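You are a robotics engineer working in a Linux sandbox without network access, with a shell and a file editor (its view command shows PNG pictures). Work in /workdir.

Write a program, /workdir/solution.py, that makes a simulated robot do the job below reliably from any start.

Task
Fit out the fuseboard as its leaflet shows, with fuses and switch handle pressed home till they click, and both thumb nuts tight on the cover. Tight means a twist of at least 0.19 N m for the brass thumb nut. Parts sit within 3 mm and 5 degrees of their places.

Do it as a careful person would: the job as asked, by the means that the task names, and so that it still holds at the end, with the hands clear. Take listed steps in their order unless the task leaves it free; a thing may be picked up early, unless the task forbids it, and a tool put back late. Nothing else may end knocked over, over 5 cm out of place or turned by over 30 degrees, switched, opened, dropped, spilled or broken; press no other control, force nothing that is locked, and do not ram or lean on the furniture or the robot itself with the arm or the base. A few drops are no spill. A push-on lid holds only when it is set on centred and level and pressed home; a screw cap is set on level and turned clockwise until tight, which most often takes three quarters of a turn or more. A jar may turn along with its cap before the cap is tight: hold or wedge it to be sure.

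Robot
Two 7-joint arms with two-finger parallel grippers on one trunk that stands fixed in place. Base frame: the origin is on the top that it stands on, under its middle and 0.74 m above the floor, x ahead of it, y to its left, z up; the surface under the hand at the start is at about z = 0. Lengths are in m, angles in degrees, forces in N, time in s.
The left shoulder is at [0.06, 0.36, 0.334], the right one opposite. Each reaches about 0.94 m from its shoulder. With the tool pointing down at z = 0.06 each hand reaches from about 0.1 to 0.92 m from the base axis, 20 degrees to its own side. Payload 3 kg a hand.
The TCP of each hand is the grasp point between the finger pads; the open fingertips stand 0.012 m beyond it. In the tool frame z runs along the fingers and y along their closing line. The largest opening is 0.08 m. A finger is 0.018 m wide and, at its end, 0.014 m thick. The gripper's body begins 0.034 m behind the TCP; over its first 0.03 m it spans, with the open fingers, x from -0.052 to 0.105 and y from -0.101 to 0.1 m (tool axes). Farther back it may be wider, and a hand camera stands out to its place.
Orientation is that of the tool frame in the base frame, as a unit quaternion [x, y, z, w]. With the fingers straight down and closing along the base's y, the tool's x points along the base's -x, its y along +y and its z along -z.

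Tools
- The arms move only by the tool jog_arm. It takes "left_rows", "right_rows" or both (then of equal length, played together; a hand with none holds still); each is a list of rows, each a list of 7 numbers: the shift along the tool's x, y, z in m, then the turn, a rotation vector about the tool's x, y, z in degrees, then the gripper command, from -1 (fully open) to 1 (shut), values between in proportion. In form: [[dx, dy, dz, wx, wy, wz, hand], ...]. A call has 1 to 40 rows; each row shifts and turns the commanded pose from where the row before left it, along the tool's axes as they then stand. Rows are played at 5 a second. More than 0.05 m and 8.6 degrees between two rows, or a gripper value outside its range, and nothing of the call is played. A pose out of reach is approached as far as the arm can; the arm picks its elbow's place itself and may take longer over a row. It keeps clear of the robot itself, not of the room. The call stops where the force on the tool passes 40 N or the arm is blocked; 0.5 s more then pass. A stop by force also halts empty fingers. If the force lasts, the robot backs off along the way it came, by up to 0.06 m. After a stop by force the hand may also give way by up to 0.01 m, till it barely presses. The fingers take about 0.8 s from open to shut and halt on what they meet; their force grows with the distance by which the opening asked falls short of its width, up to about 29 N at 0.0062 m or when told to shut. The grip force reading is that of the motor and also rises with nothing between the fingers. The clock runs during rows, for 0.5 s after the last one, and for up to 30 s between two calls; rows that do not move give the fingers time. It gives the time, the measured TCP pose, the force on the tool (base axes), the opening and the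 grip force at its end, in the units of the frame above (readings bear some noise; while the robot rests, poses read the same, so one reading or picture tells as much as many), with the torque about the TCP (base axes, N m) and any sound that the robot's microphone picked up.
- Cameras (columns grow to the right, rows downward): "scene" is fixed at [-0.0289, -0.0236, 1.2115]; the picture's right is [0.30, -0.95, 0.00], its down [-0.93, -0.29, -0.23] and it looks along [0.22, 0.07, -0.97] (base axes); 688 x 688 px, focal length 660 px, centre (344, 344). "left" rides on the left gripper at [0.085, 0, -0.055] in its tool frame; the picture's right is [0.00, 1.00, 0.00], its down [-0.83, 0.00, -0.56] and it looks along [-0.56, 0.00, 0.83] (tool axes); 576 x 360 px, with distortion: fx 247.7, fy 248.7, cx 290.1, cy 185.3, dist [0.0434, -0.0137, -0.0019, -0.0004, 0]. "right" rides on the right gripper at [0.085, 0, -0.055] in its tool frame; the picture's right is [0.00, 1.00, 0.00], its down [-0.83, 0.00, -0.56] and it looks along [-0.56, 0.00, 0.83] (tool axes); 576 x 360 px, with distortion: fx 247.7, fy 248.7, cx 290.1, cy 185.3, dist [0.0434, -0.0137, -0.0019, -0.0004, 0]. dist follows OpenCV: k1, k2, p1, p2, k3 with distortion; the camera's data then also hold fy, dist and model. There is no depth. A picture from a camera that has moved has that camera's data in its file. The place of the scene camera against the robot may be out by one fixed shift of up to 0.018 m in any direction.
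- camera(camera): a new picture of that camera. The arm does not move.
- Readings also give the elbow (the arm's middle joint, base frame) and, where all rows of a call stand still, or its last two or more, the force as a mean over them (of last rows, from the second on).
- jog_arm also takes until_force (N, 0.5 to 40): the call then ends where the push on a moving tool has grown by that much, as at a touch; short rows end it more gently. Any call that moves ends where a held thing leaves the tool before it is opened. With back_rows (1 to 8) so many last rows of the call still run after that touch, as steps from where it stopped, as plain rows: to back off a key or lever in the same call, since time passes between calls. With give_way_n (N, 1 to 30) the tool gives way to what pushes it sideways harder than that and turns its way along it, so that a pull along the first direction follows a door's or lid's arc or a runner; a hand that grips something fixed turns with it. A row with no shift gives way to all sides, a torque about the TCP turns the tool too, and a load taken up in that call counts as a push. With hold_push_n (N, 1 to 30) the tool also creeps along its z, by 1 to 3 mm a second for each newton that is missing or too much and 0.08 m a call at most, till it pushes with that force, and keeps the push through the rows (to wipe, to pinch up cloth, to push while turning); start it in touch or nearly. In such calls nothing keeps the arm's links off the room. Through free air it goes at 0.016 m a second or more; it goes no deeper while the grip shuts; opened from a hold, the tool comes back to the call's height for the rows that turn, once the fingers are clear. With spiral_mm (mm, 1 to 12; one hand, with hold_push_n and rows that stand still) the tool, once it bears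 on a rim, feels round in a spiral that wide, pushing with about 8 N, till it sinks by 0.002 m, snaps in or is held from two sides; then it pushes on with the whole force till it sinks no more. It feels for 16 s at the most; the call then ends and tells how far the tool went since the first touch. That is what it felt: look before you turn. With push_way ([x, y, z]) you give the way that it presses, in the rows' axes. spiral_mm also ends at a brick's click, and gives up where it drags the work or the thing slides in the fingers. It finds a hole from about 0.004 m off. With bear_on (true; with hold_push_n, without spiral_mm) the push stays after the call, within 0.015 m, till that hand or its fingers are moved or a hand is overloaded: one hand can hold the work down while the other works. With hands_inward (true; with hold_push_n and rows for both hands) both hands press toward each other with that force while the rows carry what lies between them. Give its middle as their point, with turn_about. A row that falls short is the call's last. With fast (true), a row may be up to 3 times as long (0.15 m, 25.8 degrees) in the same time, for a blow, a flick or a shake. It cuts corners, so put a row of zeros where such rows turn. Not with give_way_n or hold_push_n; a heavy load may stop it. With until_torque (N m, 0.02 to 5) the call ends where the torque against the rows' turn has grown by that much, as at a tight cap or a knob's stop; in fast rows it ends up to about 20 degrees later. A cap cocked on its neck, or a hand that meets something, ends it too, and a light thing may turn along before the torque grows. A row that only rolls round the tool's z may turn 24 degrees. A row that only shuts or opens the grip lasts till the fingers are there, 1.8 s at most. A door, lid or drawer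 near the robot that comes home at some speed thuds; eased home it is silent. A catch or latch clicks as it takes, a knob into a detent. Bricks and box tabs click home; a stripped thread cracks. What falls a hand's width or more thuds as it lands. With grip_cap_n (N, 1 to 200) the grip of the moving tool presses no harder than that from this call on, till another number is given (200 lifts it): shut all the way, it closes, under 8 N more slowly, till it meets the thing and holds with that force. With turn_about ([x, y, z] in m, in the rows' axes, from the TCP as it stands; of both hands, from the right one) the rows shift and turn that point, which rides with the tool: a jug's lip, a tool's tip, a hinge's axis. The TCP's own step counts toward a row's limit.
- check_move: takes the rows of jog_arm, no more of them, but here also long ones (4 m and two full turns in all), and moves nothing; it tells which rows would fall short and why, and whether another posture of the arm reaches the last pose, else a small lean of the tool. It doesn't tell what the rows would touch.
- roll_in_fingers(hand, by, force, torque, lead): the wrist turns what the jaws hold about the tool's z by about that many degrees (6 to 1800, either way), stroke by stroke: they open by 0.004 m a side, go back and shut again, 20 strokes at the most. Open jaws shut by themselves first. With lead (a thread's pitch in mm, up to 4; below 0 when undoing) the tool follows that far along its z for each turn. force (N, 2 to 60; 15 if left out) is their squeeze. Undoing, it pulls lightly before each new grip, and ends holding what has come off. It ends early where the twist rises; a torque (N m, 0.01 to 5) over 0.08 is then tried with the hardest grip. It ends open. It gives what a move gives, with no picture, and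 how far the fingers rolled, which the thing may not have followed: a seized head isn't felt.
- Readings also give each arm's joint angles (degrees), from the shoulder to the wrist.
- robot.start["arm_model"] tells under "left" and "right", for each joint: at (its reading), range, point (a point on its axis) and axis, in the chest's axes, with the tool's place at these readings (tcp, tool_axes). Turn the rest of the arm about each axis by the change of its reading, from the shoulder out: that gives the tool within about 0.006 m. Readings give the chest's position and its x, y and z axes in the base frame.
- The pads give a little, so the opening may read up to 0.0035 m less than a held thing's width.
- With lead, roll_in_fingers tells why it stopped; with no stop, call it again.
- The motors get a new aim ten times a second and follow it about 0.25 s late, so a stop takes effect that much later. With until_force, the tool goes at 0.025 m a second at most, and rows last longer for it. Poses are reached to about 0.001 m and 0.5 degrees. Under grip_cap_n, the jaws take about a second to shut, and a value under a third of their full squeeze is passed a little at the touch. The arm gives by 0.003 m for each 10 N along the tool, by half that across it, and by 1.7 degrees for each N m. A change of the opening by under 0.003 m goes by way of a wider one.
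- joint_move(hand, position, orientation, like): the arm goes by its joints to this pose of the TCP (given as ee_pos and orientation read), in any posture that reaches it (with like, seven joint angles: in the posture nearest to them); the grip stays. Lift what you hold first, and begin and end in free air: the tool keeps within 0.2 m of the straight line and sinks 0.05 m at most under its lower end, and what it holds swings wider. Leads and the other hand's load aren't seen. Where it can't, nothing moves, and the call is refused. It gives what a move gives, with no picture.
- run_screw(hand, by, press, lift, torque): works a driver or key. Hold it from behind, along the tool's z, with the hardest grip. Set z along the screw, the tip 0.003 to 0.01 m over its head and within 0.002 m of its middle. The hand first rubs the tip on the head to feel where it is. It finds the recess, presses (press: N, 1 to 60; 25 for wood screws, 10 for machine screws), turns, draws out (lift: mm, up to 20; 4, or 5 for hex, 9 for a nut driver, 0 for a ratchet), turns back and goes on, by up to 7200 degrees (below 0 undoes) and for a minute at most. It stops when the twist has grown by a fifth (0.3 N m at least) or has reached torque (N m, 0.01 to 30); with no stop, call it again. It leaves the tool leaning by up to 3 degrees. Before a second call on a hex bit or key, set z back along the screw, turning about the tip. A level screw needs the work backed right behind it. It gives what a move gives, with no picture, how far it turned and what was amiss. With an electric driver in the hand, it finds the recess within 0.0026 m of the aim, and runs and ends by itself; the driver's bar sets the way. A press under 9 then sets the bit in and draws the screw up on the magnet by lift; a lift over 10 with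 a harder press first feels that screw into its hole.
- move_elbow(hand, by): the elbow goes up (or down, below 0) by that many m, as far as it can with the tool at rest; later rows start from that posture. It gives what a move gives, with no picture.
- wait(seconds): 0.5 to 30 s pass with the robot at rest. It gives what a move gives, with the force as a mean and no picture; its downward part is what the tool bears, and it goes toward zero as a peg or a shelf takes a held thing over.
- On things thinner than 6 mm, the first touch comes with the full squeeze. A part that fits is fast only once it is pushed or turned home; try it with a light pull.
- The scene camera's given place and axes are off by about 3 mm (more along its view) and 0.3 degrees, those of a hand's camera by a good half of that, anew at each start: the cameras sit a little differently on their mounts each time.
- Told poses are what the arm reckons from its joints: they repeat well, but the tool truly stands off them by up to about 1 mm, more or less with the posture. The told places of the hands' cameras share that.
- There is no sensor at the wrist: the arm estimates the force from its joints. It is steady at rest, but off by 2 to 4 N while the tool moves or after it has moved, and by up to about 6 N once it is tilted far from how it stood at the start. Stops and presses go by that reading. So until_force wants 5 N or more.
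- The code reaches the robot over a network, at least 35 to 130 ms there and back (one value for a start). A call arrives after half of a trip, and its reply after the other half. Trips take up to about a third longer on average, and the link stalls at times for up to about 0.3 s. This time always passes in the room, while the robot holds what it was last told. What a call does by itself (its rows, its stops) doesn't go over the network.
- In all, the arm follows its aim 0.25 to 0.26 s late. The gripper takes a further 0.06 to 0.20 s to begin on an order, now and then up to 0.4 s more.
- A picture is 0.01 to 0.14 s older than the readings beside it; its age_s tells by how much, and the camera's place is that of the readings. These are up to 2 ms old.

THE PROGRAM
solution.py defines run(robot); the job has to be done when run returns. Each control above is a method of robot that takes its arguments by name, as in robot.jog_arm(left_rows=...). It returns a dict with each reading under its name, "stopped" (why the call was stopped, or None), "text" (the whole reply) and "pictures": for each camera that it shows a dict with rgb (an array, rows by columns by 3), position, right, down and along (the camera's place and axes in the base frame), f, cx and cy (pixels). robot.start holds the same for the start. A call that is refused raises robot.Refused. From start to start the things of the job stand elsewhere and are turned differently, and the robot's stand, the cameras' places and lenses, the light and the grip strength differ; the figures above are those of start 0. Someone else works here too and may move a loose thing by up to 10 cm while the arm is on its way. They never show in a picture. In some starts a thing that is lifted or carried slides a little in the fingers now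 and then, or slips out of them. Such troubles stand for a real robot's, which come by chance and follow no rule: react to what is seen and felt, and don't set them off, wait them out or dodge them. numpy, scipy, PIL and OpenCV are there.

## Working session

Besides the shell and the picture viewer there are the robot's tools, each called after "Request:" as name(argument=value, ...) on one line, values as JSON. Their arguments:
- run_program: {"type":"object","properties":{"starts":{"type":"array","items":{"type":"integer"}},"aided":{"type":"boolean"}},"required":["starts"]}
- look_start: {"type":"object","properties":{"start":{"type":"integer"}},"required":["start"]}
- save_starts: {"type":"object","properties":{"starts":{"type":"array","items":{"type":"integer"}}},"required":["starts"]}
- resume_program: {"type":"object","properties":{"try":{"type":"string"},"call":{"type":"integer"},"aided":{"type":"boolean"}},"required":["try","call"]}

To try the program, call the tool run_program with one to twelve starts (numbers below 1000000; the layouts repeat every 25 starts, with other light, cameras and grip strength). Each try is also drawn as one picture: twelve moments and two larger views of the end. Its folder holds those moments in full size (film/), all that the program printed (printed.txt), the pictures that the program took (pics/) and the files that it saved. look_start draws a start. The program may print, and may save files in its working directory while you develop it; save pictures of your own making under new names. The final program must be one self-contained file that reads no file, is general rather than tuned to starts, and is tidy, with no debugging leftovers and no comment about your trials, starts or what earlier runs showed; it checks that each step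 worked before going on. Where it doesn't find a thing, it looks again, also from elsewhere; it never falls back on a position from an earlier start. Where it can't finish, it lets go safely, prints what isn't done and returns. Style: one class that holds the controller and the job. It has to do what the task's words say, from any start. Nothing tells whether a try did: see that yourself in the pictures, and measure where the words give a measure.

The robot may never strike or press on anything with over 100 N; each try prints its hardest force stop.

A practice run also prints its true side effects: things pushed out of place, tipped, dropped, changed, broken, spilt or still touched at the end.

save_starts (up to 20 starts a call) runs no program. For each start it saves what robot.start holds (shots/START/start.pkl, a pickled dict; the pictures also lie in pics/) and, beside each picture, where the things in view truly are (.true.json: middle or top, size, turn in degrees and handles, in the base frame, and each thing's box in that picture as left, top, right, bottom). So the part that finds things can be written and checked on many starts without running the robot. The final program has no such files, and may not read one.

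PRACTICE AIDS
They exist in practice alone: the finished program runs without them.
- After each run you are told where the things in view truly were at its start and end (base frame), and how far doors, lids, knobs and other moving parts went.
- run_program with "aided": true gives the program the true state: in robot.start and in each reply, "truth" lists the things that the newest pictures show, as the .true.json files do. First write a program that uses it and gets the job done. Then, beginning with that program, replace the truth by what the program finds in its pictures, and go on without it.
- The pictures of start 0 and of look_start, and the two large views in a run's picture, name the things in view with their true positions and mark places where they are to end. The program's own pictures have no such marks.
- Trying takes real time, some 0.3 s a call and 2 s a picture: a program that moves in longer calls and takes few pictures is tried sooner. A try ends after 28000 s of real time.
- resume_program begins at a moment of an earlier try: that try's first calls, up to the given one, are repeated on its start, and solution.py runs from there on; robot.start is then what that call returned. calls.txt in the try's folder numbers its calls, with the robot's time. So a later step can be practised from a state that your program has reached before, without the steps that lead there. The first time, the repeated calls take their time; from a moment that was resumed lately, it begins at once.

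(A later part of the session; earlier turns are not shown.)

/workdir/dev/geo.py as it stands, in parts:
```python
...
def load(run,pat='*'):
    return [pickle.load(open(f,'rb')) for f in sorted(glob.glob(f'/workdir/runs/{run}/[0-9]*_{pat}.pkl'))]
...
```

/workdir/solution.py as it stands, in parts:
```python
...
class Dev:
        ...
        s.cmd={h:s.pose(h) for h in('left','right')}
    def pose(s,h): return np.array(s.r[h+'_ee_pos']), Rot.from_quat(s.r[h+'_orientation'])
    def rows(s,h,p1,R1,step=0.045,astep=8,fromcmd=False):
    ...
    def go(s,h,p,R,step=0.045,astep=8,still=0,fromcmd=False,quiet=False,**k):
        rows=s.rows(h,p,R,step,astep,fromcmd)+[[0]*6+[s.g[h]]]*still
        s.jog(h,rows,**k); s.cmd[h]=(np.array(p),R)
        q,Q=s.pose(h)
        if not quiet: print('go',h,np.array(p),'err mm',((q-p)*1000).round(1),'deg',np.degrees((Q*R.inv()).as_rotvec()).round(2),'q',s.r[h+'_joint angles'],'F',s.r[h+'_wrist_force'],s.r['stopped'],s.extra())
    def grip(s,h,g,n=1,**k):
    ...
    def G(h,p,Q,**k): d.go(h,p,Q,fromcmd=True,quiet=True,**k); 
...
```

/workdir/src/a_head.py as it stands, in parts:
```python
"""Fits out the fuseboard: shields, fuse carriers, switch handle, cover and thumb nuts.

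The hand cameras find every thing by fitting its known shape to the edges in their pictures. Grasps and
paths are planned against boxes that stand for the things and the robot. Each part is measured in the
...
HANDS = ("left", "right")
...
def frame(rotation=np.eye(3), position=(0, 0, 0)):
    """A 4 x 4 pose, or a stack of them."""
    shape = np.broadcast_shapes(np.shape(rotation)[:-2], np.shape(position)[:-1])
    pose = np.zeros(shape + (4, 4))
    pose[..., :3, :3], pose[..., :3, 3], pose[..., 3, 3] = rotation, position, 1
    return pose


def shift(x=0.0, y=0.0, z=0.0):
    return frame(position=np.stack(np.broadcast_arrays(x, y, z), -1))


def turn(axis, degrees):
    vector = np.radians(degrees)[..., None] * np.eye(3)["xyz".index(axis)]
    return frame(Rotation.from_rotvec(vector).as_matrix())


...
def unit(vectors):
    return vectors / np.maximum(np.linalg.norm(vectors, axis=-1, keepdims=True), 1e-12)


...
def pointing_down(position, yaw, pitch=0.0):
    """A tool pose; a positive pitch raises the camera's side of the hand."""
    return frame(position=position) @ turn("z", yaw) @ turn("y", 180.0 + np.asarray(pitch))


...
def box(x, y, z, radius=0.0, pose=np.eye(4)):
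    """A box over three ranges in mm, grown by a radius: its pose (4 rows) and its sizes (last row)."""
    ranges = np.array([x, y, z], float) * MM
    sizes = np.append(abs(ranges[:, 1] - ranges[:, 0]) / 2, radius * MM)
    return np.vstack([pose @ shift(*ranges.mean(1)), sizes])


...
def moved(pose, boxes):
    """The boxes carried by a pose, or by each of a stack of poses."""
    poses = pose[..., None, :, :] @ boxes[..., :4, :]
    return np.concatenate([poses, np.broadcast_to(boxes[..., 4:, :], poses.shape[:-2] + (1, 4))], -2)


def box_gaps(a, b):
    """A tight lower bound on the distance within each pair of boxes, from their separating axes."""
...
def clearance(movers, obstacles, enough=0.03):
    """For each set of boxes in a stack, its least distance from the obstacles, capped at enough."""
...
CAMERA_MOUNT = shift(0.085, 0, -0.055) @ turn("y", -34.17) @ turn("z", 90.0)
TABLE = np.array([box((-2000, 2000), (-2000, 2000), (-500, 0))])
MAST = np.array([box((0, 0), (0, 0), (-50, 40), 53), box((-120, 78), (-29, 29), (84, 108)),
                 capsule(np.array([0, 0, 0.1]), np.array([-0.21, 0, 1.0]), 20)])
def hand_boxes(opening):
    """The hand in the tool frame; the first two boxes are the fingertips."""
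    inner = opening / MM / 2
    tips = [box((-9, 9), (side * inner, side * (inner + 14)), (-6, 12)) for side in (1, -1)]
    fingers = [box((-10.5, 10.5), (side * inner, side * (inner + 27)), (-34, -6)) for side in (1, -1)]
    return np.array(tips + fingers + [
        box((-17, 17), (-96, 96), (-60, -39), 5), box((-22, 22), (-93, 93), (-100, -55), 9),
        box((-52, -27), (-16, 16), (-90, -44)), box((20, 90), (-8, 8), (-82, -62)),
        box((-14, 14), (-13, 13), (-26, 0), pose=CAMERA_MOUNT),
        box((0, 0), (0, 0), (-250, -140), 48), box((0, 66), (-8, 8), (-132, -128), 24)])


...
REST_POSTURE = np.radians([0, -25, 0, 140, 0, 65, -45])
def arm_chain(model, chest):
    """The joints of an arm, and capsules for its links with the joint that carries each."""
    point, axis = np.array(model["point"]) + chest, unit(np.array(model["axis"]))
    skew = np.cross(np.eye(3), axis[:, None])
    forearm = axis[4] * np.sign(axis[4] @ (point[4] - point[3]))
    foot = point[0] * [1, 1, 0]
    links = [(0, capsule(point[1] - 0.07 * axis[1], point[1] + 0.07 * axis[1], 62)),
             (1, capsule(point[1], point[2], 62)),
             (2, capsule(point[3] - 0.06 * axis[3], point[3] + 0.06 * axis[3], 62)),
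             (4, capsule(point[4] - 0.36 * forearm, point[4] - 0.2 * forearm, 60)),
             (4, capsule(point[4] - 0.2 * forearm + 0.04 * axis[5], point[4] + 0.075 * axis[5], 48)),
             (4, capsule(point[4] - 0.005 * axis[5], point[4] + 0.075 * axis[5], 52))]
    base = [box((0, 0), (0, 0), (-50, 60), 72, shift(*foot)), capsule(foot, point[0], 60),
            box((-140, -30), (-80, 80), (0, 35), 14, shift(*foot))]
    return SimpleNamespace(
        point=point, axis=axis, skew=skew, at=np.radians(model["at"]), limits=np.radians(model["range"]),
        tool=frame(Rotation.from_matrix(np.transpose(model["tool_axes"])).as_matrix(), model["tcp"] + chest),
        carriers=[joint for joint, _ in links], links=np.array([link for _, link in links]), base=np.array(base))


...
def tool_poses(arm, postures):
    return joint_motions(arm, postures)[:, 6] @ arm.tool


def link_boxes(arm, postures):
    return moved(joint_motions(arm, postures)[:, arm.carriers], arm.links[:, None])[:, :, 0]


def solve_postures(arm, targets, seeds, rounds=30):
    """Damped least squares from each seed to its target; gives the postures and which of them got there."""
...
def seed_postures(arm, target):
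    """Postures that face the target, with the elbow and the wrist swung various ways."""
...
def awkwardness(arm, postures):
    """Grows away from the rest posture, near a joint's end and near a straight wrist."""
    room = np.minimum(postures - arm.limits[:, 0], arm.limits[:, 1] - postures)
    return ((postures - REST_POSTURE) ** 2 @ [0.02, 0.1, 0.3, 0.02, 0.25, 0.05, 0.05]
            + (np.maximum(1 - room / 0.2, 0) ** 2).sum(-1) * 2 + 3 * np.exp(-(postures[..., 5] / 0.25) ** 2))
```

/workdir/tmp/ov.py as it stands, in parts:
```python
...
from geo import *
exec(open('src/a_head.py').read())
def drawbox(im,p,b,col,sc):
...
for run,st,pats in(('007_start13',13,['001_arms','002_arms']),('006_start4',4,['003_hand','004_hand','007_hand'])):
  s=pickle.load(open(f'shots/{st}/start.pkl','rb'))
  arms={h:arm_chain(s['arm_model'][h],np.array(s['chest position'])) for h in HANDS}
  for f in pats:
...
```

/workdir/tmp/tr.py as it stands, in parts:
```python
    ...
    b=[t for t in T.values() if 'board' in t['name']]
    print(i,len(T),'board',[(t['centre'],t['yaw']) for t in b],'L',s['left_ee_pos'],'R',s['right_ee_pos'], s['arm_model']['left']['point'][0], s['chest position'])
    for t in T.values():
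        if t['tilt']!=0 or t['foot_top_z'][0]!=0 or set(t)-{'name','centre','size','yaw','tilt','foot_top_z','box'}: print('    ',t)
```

View /workdir/tmp/a.png

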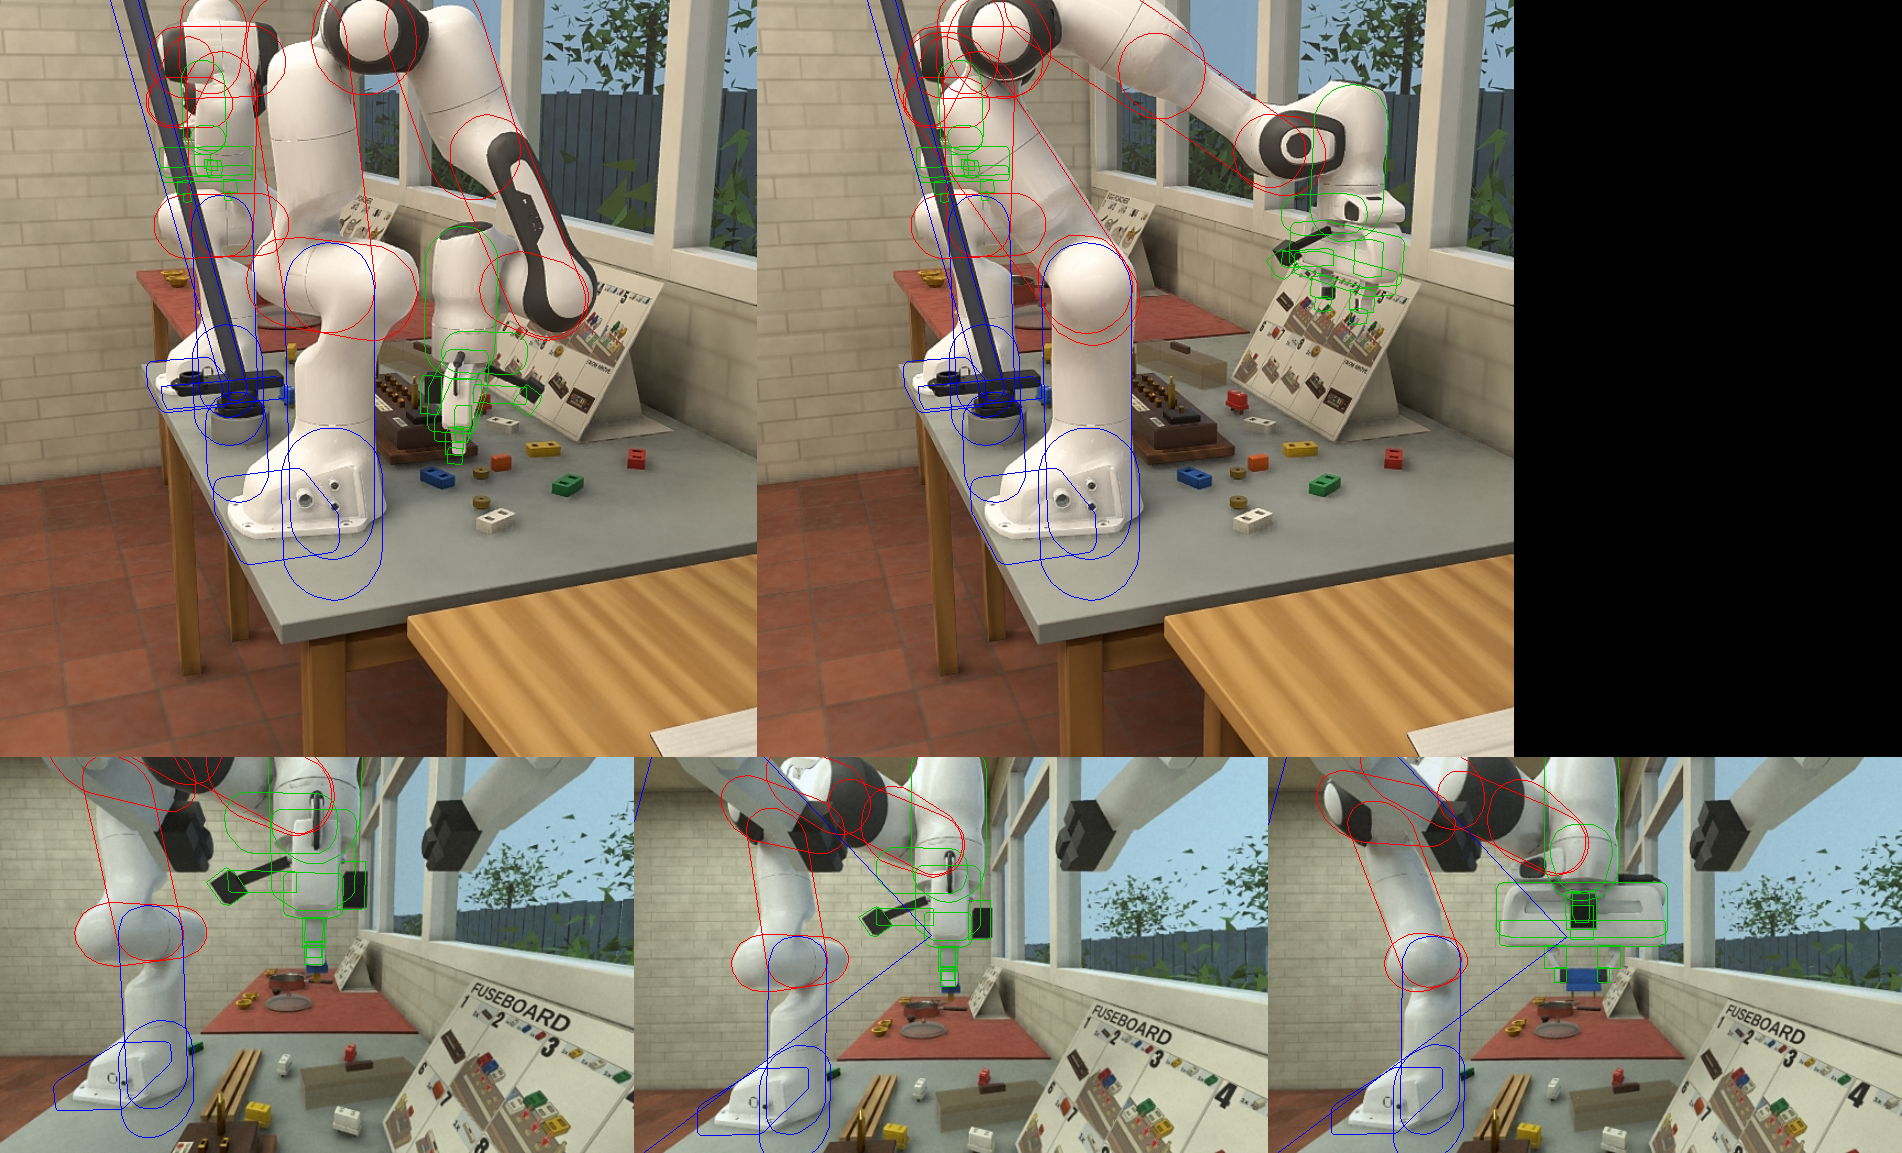

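```bash
cd /workdir; python3 - <<'EOF'
s=open('src/a_head.py').read()
s=s.replace("box((20, 90), (-8, 8), (-82, -62)),","box((20, 90), (-8, 8), (-105, -62)),")
s=s.replace("box((0, 66), (-8, 8), (-132, -128), 24)])","box((-45, 30), (-62, 62), (-130, -125), 20)])")
s=s.replace("""            box((-140, -30), (-80, 80), (0, 35), 14, shift(*foot))]""","""            box((-140, -20), (-80, 80), (0, 20), 14, shift(*foot)), box((-70, 0), (0, 0), (0, 45), 70, shift(*foot))]""")
s+='''

def own_clearance(arm, postures, hand):
    """How far the hand and the wrist stay from the rest of their own arm."""
    links = link_boxes(arm, postures)
    outer = np.concatenate([moved(tool_poses(arm, postures), hand[4:]), links[:, 4:]], 1)
    pairs = np.array(list(product(range(outer.shape[1]), (0, 1))) + [(1, 3), (1, 4), (4, 3), (4, 4)])
    gaps = box_gaps(outer[:, pairs[:, 0]].reshape(-1, 5, 4), links[:, pairs[:, 1]].reshape(-1, 5, 4))
    return np.minimum(gaps.reshape(len(postures), -1).min(1), clearance(outer, arm.base))
'''
open('src/a_head.py','w').write(s)
EOF
cat > dev/e6.py <<'EOF'
import pickle, time
class Fitter:
    def __init__(self, robot):
        self.robot, self.readings = robot, robot.start
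        chest = np.array(robot.start["chest position"])
        self.arms = {hand: arm_chain(robot.start["arm_model"][hand], chest) for hand in HANDS}
        self.opening = dict.fromkeys(HANDS, 0.08)
        self.n=0
        self.world=np.array([box((-100,900),(-1200,1200),(0,130)),box((540,900),(-600,600),(0,265))])
    def tool(self, hand):
        return frame(Rotation.from_quat(self.readings[hand + "_orientation"]).as_matrix(), self.readings[hand + "_ee_pos"])
    def posture(self, hand):
        return np.radians(self.readings[hand + "_joint angles"])
    def obstacles(self,hand):
        other=HANDS[hand=='left']; arm=self.arms[other]; q=self.posture(other)[None]
        return np.concatenate([self.world,TABLE,MAST,arm.base,link_boxes(arm,q)[0],moved(self.tool(other),hand_boxes(.08))])
    def room(self,hand,postures):
        arm=self.arms[hand]; hb=hand_boxes(self.opening[hand])
        body=np.concatenate([moved(tool_poses(arm,postures),hb),link_boxes(arm,postures)[:,2:]],1)
        return np.minimum(clearance(body,self.obstacles(hand)),own_clearance(arm,postures,hb)+.01)
    def best(self,hand,T):
        arm=self.arms[hand]; q,ok=solve_postures(arm,T,seed_postures(arm,T))
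        ok&=self.room(hand,q)>.01
        if not ok.any(): return None
        q=q[ok]; return q[awkwardness(arm,q).argmin()]
    def leg_clear(self,hand,a,b):
        gaps=self.room(hand,np.linspace(a,b,24)); return gaps.min()>min(.02,gaps[0],gaps[-1])-.003
    def rest_over(self,hand,q):
        arm=self.arms[hand]; o=tool_poses(arm,q[None])[0,:3,3]-arm.point[0]; r=REST_POSTURE.copy(); r[0]=np.arctan2(o[1],o[0])*arm.axis[0,2]; r[6]=q[6]; return r
    def travel(self,hand,goal):
        start=self.posture(hand); a,b=self.rest_over(hand,start),self.rest_over(hand,goal)
        for vias in([],[(a+b)/2],[a],[b],[a,b]):
            path=[start,*vias,goal]
            if all(self.leg_clear(hand,p,q) for p,q in zip(path,path[1:])): break
        else: print('no clear path',hand,np.degrees(goal).round()); return False
        for p,q in zip(path,path[1:]):
            T=tool_poses(self.arms[hand],np.linspace(p,q,21)); P=T[:,:3,3]
            dev=np.linalg.norm(np.cross(P-P[0],unit(P[-1]-P[0])),axis=1).max(); sink=min(P[0,2],P[-1,2])-P[:,2].min()
            for k in ([10,20] if dev>.17 or sink>.04 else [20]):
                like=p+(q-p)*k/20; t=time.time(); c=self.readings['clock']
                try: self.readings=self.robot.joint_move(hand=hand,position=P[k].tolist(),orientation=Rotation.from_matrix(T[k,:3,:3]).as_quat().tolist(),like=np.degrees(like).tolist())
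                except self.robot.Refused as e: print('refused',hand,np.degrees(like).round(),e); return False
                print(hand,len(vias),P[k].round(3),np.degrees(like).round(),'dq',np.degrees(abs(self.posture(hand)-like).max()).round(),'dev %.2f sink %.3f sim %.1f real %.1f'%(dev,sink,self.readings['clock']-c,time.time()-t),self.readings['stopped'])
        return True
    def goto(self,hand,T):
        q=self.best(hand,T)
        if q is None: print('no posture',hand,T[:3,3]); return False
        return self.travel(hand,q)
    def shot(self,c,name):
        r=self.robot.camera(camera=c); d=dict(r['pictures'][c]); d['cam']=c; d['truth']=r.get('truth'); d['read']={a:b for a,b in self.readings.items() if a not in('pictures','truth')}
        pickle.dump(d,open(f'{self.n:03d}_{name}.pkl','wb')); self.n+=1
        for t in d['truth'] or []:
            if not any(u['name']==t['name'] and np.linalg.norm(np.subtract(u['centre'],t['centre']))<.01 for u in self.truth): self.truth.append(t)
def run(robot):
    f=Fitter(robot); f.truth=list(robot.start['truth']); t0=time.time()
    pickle.dump({k:v for k,v in robot.start.items() if k!='pictures'},open('start.pk','wb'))
    f.readings=robot.jog_arm(left_rows=[[.02,0,-.02,0,0,0,1]]*4,right_rows=[[.02,0,-.02,0,0,0,1]]*4); f.opening=dict.fromkeys(HANDS,0.)
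    side={'left':1,'right':-1}
    def park(h): return f.goto(h,pointing_down([.12,.72*side[h],.36],80*side[h]))
    rng=np.random.default_rng(int(robot.start['left_ee_pos'][0]*1e4))
    park('right') or (park('left'),park('right'))
    for h in HANDS:
        s=side[h]
        def view(x,y,z=.42):
            yaw=np.degrees(np.arctan2(y*s-.36*s,x-.06)); T=pointing_down([0,0,0],yaw,34.17); T[:3,3]=np.array([x,y*s,z])-(T@CAMERA_MOUNT)[:3,3]
            if f.goto(h,T): f.shot(h,'survey')
        for x,y in[(.14,.66),(.38,.52),(.44,.2),(.2,.08)]: view(x,y)
        b=[t for t in f.truth if 'fuseboard' in t['name'] and 'leaflet' not in t['name']]
        if b:
            b=b[0]
            for dy in(0,180):
                T=pointing_down([b['centre'][0],b['centre'][1],.2],b['yaw']+dy)
                if f.goto(h,T): f.shot(h,'board')
        mine=[t for t in f.truth if max(t['size'])<.07 and t['centre'][1]*s>0 and t['centre'][0]<.53]
        mine.sort(key=lambda t:-(t['tilt']>20)*2-('white' in t['name'])-(t['foot_top_z'][0]>.004)*2+rng.random()*1.5)
        for t in mine[:2]:
            for dy in(0,180):
                if f.goto(h,pointing_down([*t['centre'][:2],.17],t['yaw']+dy)): f.shot(h,'close'); break
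        park(h)
    pickle.dump(f.truth,open('truth.pk','wb')); print('real',time.time()-t0)
EOF
cat src/a_head.py dev/e6.py > solution.py
cat > tmp/fake.py <<'EOF'
# dry run of the survey with a kinematic stand-in for the robot
import pickle,sys,os,json,numpy as np
src=open('/workdir/solution.py').read(); G={}; exec(src,G)
class R:
    class Refused(Exception): pass
    def __init__(s,i):
        s.start=pickle.load(open(f'/workdir/shots/{i}/start.pkl','rb')); d=json.load(open(f'/workdir/shots/{i}/pics/000_scene.true.json')); s.start['truth']=[v for v in d.values() if isinstance(v,list) and v and isinstance(v[0],dict)][0]; s.r=dict(s.start)
    def jog_arm(s,**k): return s.r
    def joint_move(s,hand,position,orientation,like):
        s.r=dict(s.r); s.r[hand+'_ee_pos']=position; s.r[hand+'_orientation']=orientation; s.r[hand+'_joint angles']=like; s.r['stopped']=None; return s.r
    def camera(s,camera): return dict(pictures={camera:{}},truth=[])
os.makedirs('/tmp/dry',exist_ok=True); os.chdir('/tmp/dry')
for i in map(int,sys.argv[1:]): print('--',i); G['run'](R(i))
EOF
python3 tmp/fake.py 0; python3 tmp/fake.py $(seq 1 24) | grep -E '^(no|--|real)' | tr '\n' ';' | cut -c1-3000
```

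```text
-- 0
right 0 [ 0.471 -0.552  0.357] [-28. -17.   3. 133.   0.  64.  15.] dq 0.0 dev 0.21 sink 0.000 sim 0.0 real 0.0 None
right 0 [ 0.12 -0.72  0.36] [-82. -34.   1. 147.   1.  67.  -1.] dq 0.0 dev 0.21 sink 0.000 sim 0.0 real 0.0 None
left 0 [0.15  0.698 0.327] [-75. -12.  -0. 130.  -0.  95.   0.] dq 0.0 dev 0.10 sink 0.007 sim 0.0 real 0.0 None
left 0 [0.415 0.538 0.327] [-26.  -4.  -0. 122.  -0.  96.   0.] dq 0.0 dev 0.03 sink 0.000 sim 0.0 real 0.0 None
left 0 [0.476 0.185 0.327] [ 23.   6.  -0. 110.   0.  98.  -0.] dq 0.0 dev 0.04 sink 0.000 sim 0.0 real 0.0 None
left 0 [0.218 0.045 0.327] [ 64. -11.  -0. 130.  -0.  95.   0.] dq 0.0 dev 0.03 sink 0.000 sim 0.0 real 0.0 None
left 0 [0.244 0.091 0.2  ] [ 55. -27.   0. 168.   0.  39. -65.] dq 0.0 dev 0.01 sink 0.000 sim 0.0 real 0.0 None
left 0 [0.244 0.091 0.2  ] [ 19. -34.  43. 166.  32.  45.  92.] dq 0.0 dev 0.00 sink 0.000 sim 0.0 real 0.0 None
no posture left [0.452 0.01  0.17 ]
no posture left [0.452 0.01  0.17 ]
left 0 [0.285 0.618 0.17 ] [ -25.  -20.  -27.  166.  -16.   33. -173.] dq 0.0 dev 0.14 sink 0.000 sim 0.0 real 0.0 None
left 0 [0.12 0.72 0.36] [-82. -34.   1. 147.   1.  67.  -1.] dq 0.0 dev 0.03 sink 0.000 sim 0.0 real 0.0 None
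right 0 [ 0.15  -0.698  0.327] [-75. -12.   0. 130.   0.  95.  -0.] dq 0.0 dev 0.00 sink 0.000 sim 0.0 real 0.0 None
right 0 [ 0.415 -0.538  0.327] [-27.  -4.   0. 121.   0.  96.  -0.] dq 0.0 dev 0.03 sink 0.000 sim 0.0 real 0.0 None
right 0 [ 0.476 -0.185  0.327] [ 22.   6.   0. 110.  -0.  98.   0.] dq 0.0 dev 0.04 sink 0.000 sim 0.0 real 0.0 None
right 0 [ 0.218 -0.045  0.327] [ 63. -11.   0. 130.   0.  95.  -0.] dq 0.0 dev 0.03 sink 0.000 sim 0.0 real 0.0 None
right 0 [0.244 0.091 0.2  ] [  68.    1.    0.  139.   -0.   40. -171.] dq 0.0 dev 0.01 sink 0.000 sim 0.0 real 0.0 None
right 0 [0.244 0.091 0.2  ] [ 68.   1.   0. 139.  -0.  40.   9.] dq 0.0 dev 0.00 sink 0.000 sim 0.0 real 0.0 None
no posture right [ 0.144 -0.173  0.17 ]
no posture right [ 0.144 -0.173  0.17 ]
no posture right [ 0.308 -0.398  0.17 ]
no posture right [ 0.308 -0.398  0.17 ]
right 0 [ 0.493 -0.409  0.291] [ -7. -16.   1. 143.   0.  53.   4.] dq 0.0 dev 0.32 sink 0.000 sim 0.0 real 0.0 None
right 0 [ 0.12 -0.72  0.36] [-82. -34.   1. 147.   1.  67.  -1.] dq 0.0 dev 0.32 sink 0.000 sim 0.0 real 0.0 None
real 0.2297971248626709
-- 1;no posture left [0.427 0.478 0.17 ];no posture left [0.427 0.478 0.17 ];no posture right [ 0.501 -0.084  0.17 ];no posture right [ 0.501 -0.084  0.17 ];no posture right [ 0.278 -0.329  0.17 ];no posture right [ 0.278 -0.329  0.17 ];real 0.21086859703063965;-- 2;no posture right [ 0.466 -0.159  0.17 ];no posture right [ 0.466 -0.159  0.17 ];real 0.2093794345855713;-- 3;no posture left [0.468 0.092 0.17 ];no posture left [0.468 0.092 0.17 ];no posture left [0.51  0.447 0.17 ];no posture left [0.51  0.447 0.17 ];no posture right [ 0.291 -0.263  0.17 ];no posture right [ 0.291 -0.263  0.17 ];real 0.22749686241149902;-- 4;no posture left [0.474 0.194 0.17 ];no posture left [0.474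 0.194 0.17 ];no posture left [0.347 0.375 0.17 ];no posture left [0.347 0.375 0.17 ];no posture right [ 0.064 -0.198  0.17 ];no posture right [ 0.064 -0.198  0.17 ];no posture right [ 0.505 -0.374  0.17 ];no posture right [ 0.505 -0.374  0.17 ];real 0.23496484756469727;-- 5;no posture left [0.255 0.359 0.17 ];no posture left [0.255 0.359 0.17 ];no posture left [0.163 0.581 0.17 ];no posture left [0.163 0.581 0.17 ];no posture right [ 0.49  -0.137  0.17 ];no posture right [ 0.49  -0.137  0.17 ];no posture right [ 0.229 -0.274  0.17 ];no posture right [ 0.229 -0.274  0.17 ];real 0.24114060401916504;-- 6;no posture left [0.193 0.405 0.17 ];no posture left [0.193 0.405 0.17 ];no posture right [ 0.194 -0.133  0.17 ];no posture right [ 0.194 -0.133  0.17 ];no posture right [ 0.466 -0.1    0.17 ];no posture right [ 0.466 -0.1    0.17 ];real 0.24089717864990234;-- 7;no posture left [0.191 0.356 0.17 ];no posture left [0.191 0.356 0.17 ];no posture left [0.199 0.244 0.17 ];no posture left [0.199 0.244 0.17 ];no clear path right [  15.  -11.    0.  159.    0.   32. -117.];no posture right [ 0.461 -0.396  0.17 ];no clear path right [ -5.  -8.   0. 155.   0.  32.   3.];no clear path right [-82. -34.   1. 147.   1.  67.  -1.];real 0.28440022468566895;-- 8;no posture left [0.496 0.518 0.17 ];no posture left [0.496 0.518 0.17 ];no posture right [ 0.491 -0.346  0.17 ];no posture right [ 0.491 -0.346  0.17 ];real 0.233642578125;-- 9;no posture left [0.261 0.429 0.17 ];no posture left [0.261 0.429 0.17 ];no posture left [0.493 0.21  0.17 ];no posture left [0.493 0.21  0.17 ];real 0.2086493968963623;-- 10;no posture left [0.492 0.338 0.17 ];no posture left [0.492 0.338 0.17 ];no posture left [0.188 0.509 0.17 ];no posture left [0.188 0.509 0.17 ];no posture right [ 0.317 -0.24   0.17 ];no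 posture right [ 0.317 -0.24   0.17 ];no posture right [ 0.452 -0.265  0.17 ];no posture right [ 0.452 -0.265  0.17 ];real 0.23479104042053223;-- 11;no posture left [0.133 0.2   0.17 ];no posture left [0.133 0.2   0.17 ];no posture right [ 0.511 -0.095  0.17 ];no posture right [ 0.511 -0.095  0.17 ];real 0.21169424057006836;-- 12;no posture left [0.456 0.123 0.17 ];no posture left [0.456 0.123 0.17 ];no posture left [0.219 0.302 0.17 ];no posture left [0.219 0.302 0.17 ];no posture right [ 0.138 -0.167  0.
```

```bash
cd /workdir; cat > tmp/reach.py <<'EOF'
import pickle,time
exec(open('src/a_head.py').read())
s=pickle.load(open('shots/4/start.pkl','rb')); arm=arm_chain(s['arm_model']['left'],np.array(s['chest position'])); hb=hand_boxes(.06)
rng=np.random.default_rng(0)
for z in(.02,.16):
  print('z',z)
  for r in(.12,.15,.18,.21,.24,.27,.3,.34,.6,.7,.78):
    line=''
    for pitch in(0,15,30,45):
        for yaw in(0,45,90,135,180):
            az=70; T=frame(position=[.06+r*np.cos(np.radians(az)),.36+r*np.sin(np.radians(az)),z])@turn('z',float(az))@turn('y',-float(pitch) if r>.5 else float(pitch)*-1*-1)@turn('z',float(yaw))@turn('y',180.)
            # positive turn about y with the tool down: fingers point inward
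            q,ok=solve_postures(arm,T,seed_postures(arm,T)); a=(ok&(own_clearance(arm,q,hb)>0)).any()
            q,ok2=solve_postures(arm,T,rng.uniform(*arm.limits.T,(60,7)),80); b=(ok2&(own_clearance(arm,q,hb)>0)).any()
            line+= '#' if a else 'r' if b else 'c' if ok.any() or ok2.any() else '.'
        line+=' '
    print('%.2f'%r,line)
EOF
time python3 tmp/reach.py
```

```text
z 0.02
0.12 ccccc cccc# c#c## ##### 
0.15 c#cc# ##c## rrrrr ##### 
0.18 ##### ##### ##### ##### 
0.21 ##### ##### ##### ##### 
0.24 ##### ##### ##### ##### 
0.27 ##### ##### ##### ##### 
0.30 ##### ##### ##### ##### 
0.34 ##### ##### ##### ##### 
0.60 ##### ##### ##### ##### 
0.70 ##### ##### ##### ##### 
0.78 ###r# ##### ##### ##### 
z 0.16
0.12 ..... ..... ..... cr#r# 
0.15 ..... ..... cccrr ##### 
0.18 ###r# ..... ##rrr ##### 
0.21 ..... rrcrr ##### ##### 
0.24 ..... ##### ##### ##### 
0.27 rrcrr ##### ##### ##### 
0.30 ##### ##### ##### ##### 
0.34 ##### ##### ##### ##### 
0.60 ##### ##### ##### ##### 
0.70 ##### ##### ##### ##### 
0.78 ##### ##### ##### ##### 
real	0m16.137s
user	0m15.971s
sys	0m0.059s
```

```bash
cd /workdir; python3 - <<'EOF'
s=open('dev/e6.py').read()
s=s.replace("box((-100,900),(-1200,1200),(0,130)),box((540,900),(-600,600),(0,265))","box((-100,900),(-1200,1200),(0,122)),box((0,200),(-600,600),(0,300),pose=shift(.52)@turn('y',20.))")
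s=s.replace("""            for dy in(0,180):
                if f.goto(h,pointing_down([*t['centre'][:2],.17],t['yaw']+dy)): f.shot(h,'close'); break""","""            az=np.degrees(np.arctan2(t['centre'][1]-.36*s,t['centre'][0]-.06))
            for yaw,pitch,back in[(t['yaw'],0,0),(t['yaw']+180,0,0),(0,0,-.05),(az,30,.04),(az,45,.09)]:
                if f.goto(h,pointing_down([t['centre'][0]+back*np.cos(np.radians(yaw)),t['centre'][1]+back*np.sin(np.radians(yaw)),.175],yaw,pitch)): f.shot(h,'close'); break""")
open('dev/e6.py','w').write(s)
EOF
cat src/a_head.py dev/e6.py > solution.py; python3 tmp/fake.py $(seq 0 24) | grep -E '^(no clear|--)' | tr '\n' ';' | cut -c1-2000
```

```text
-- 0;-- 1;-- 2;-- 3;-- 4;-- 5;-- 6;-- 7;-- 8;-- 9;-- 10;-- 11;-- 12;-- 13;-- 14;-- 15;-- 16;-- 17;-- 18;-- 19;-- 20;-- 21;-- 22;-- 23;-- 24;
```

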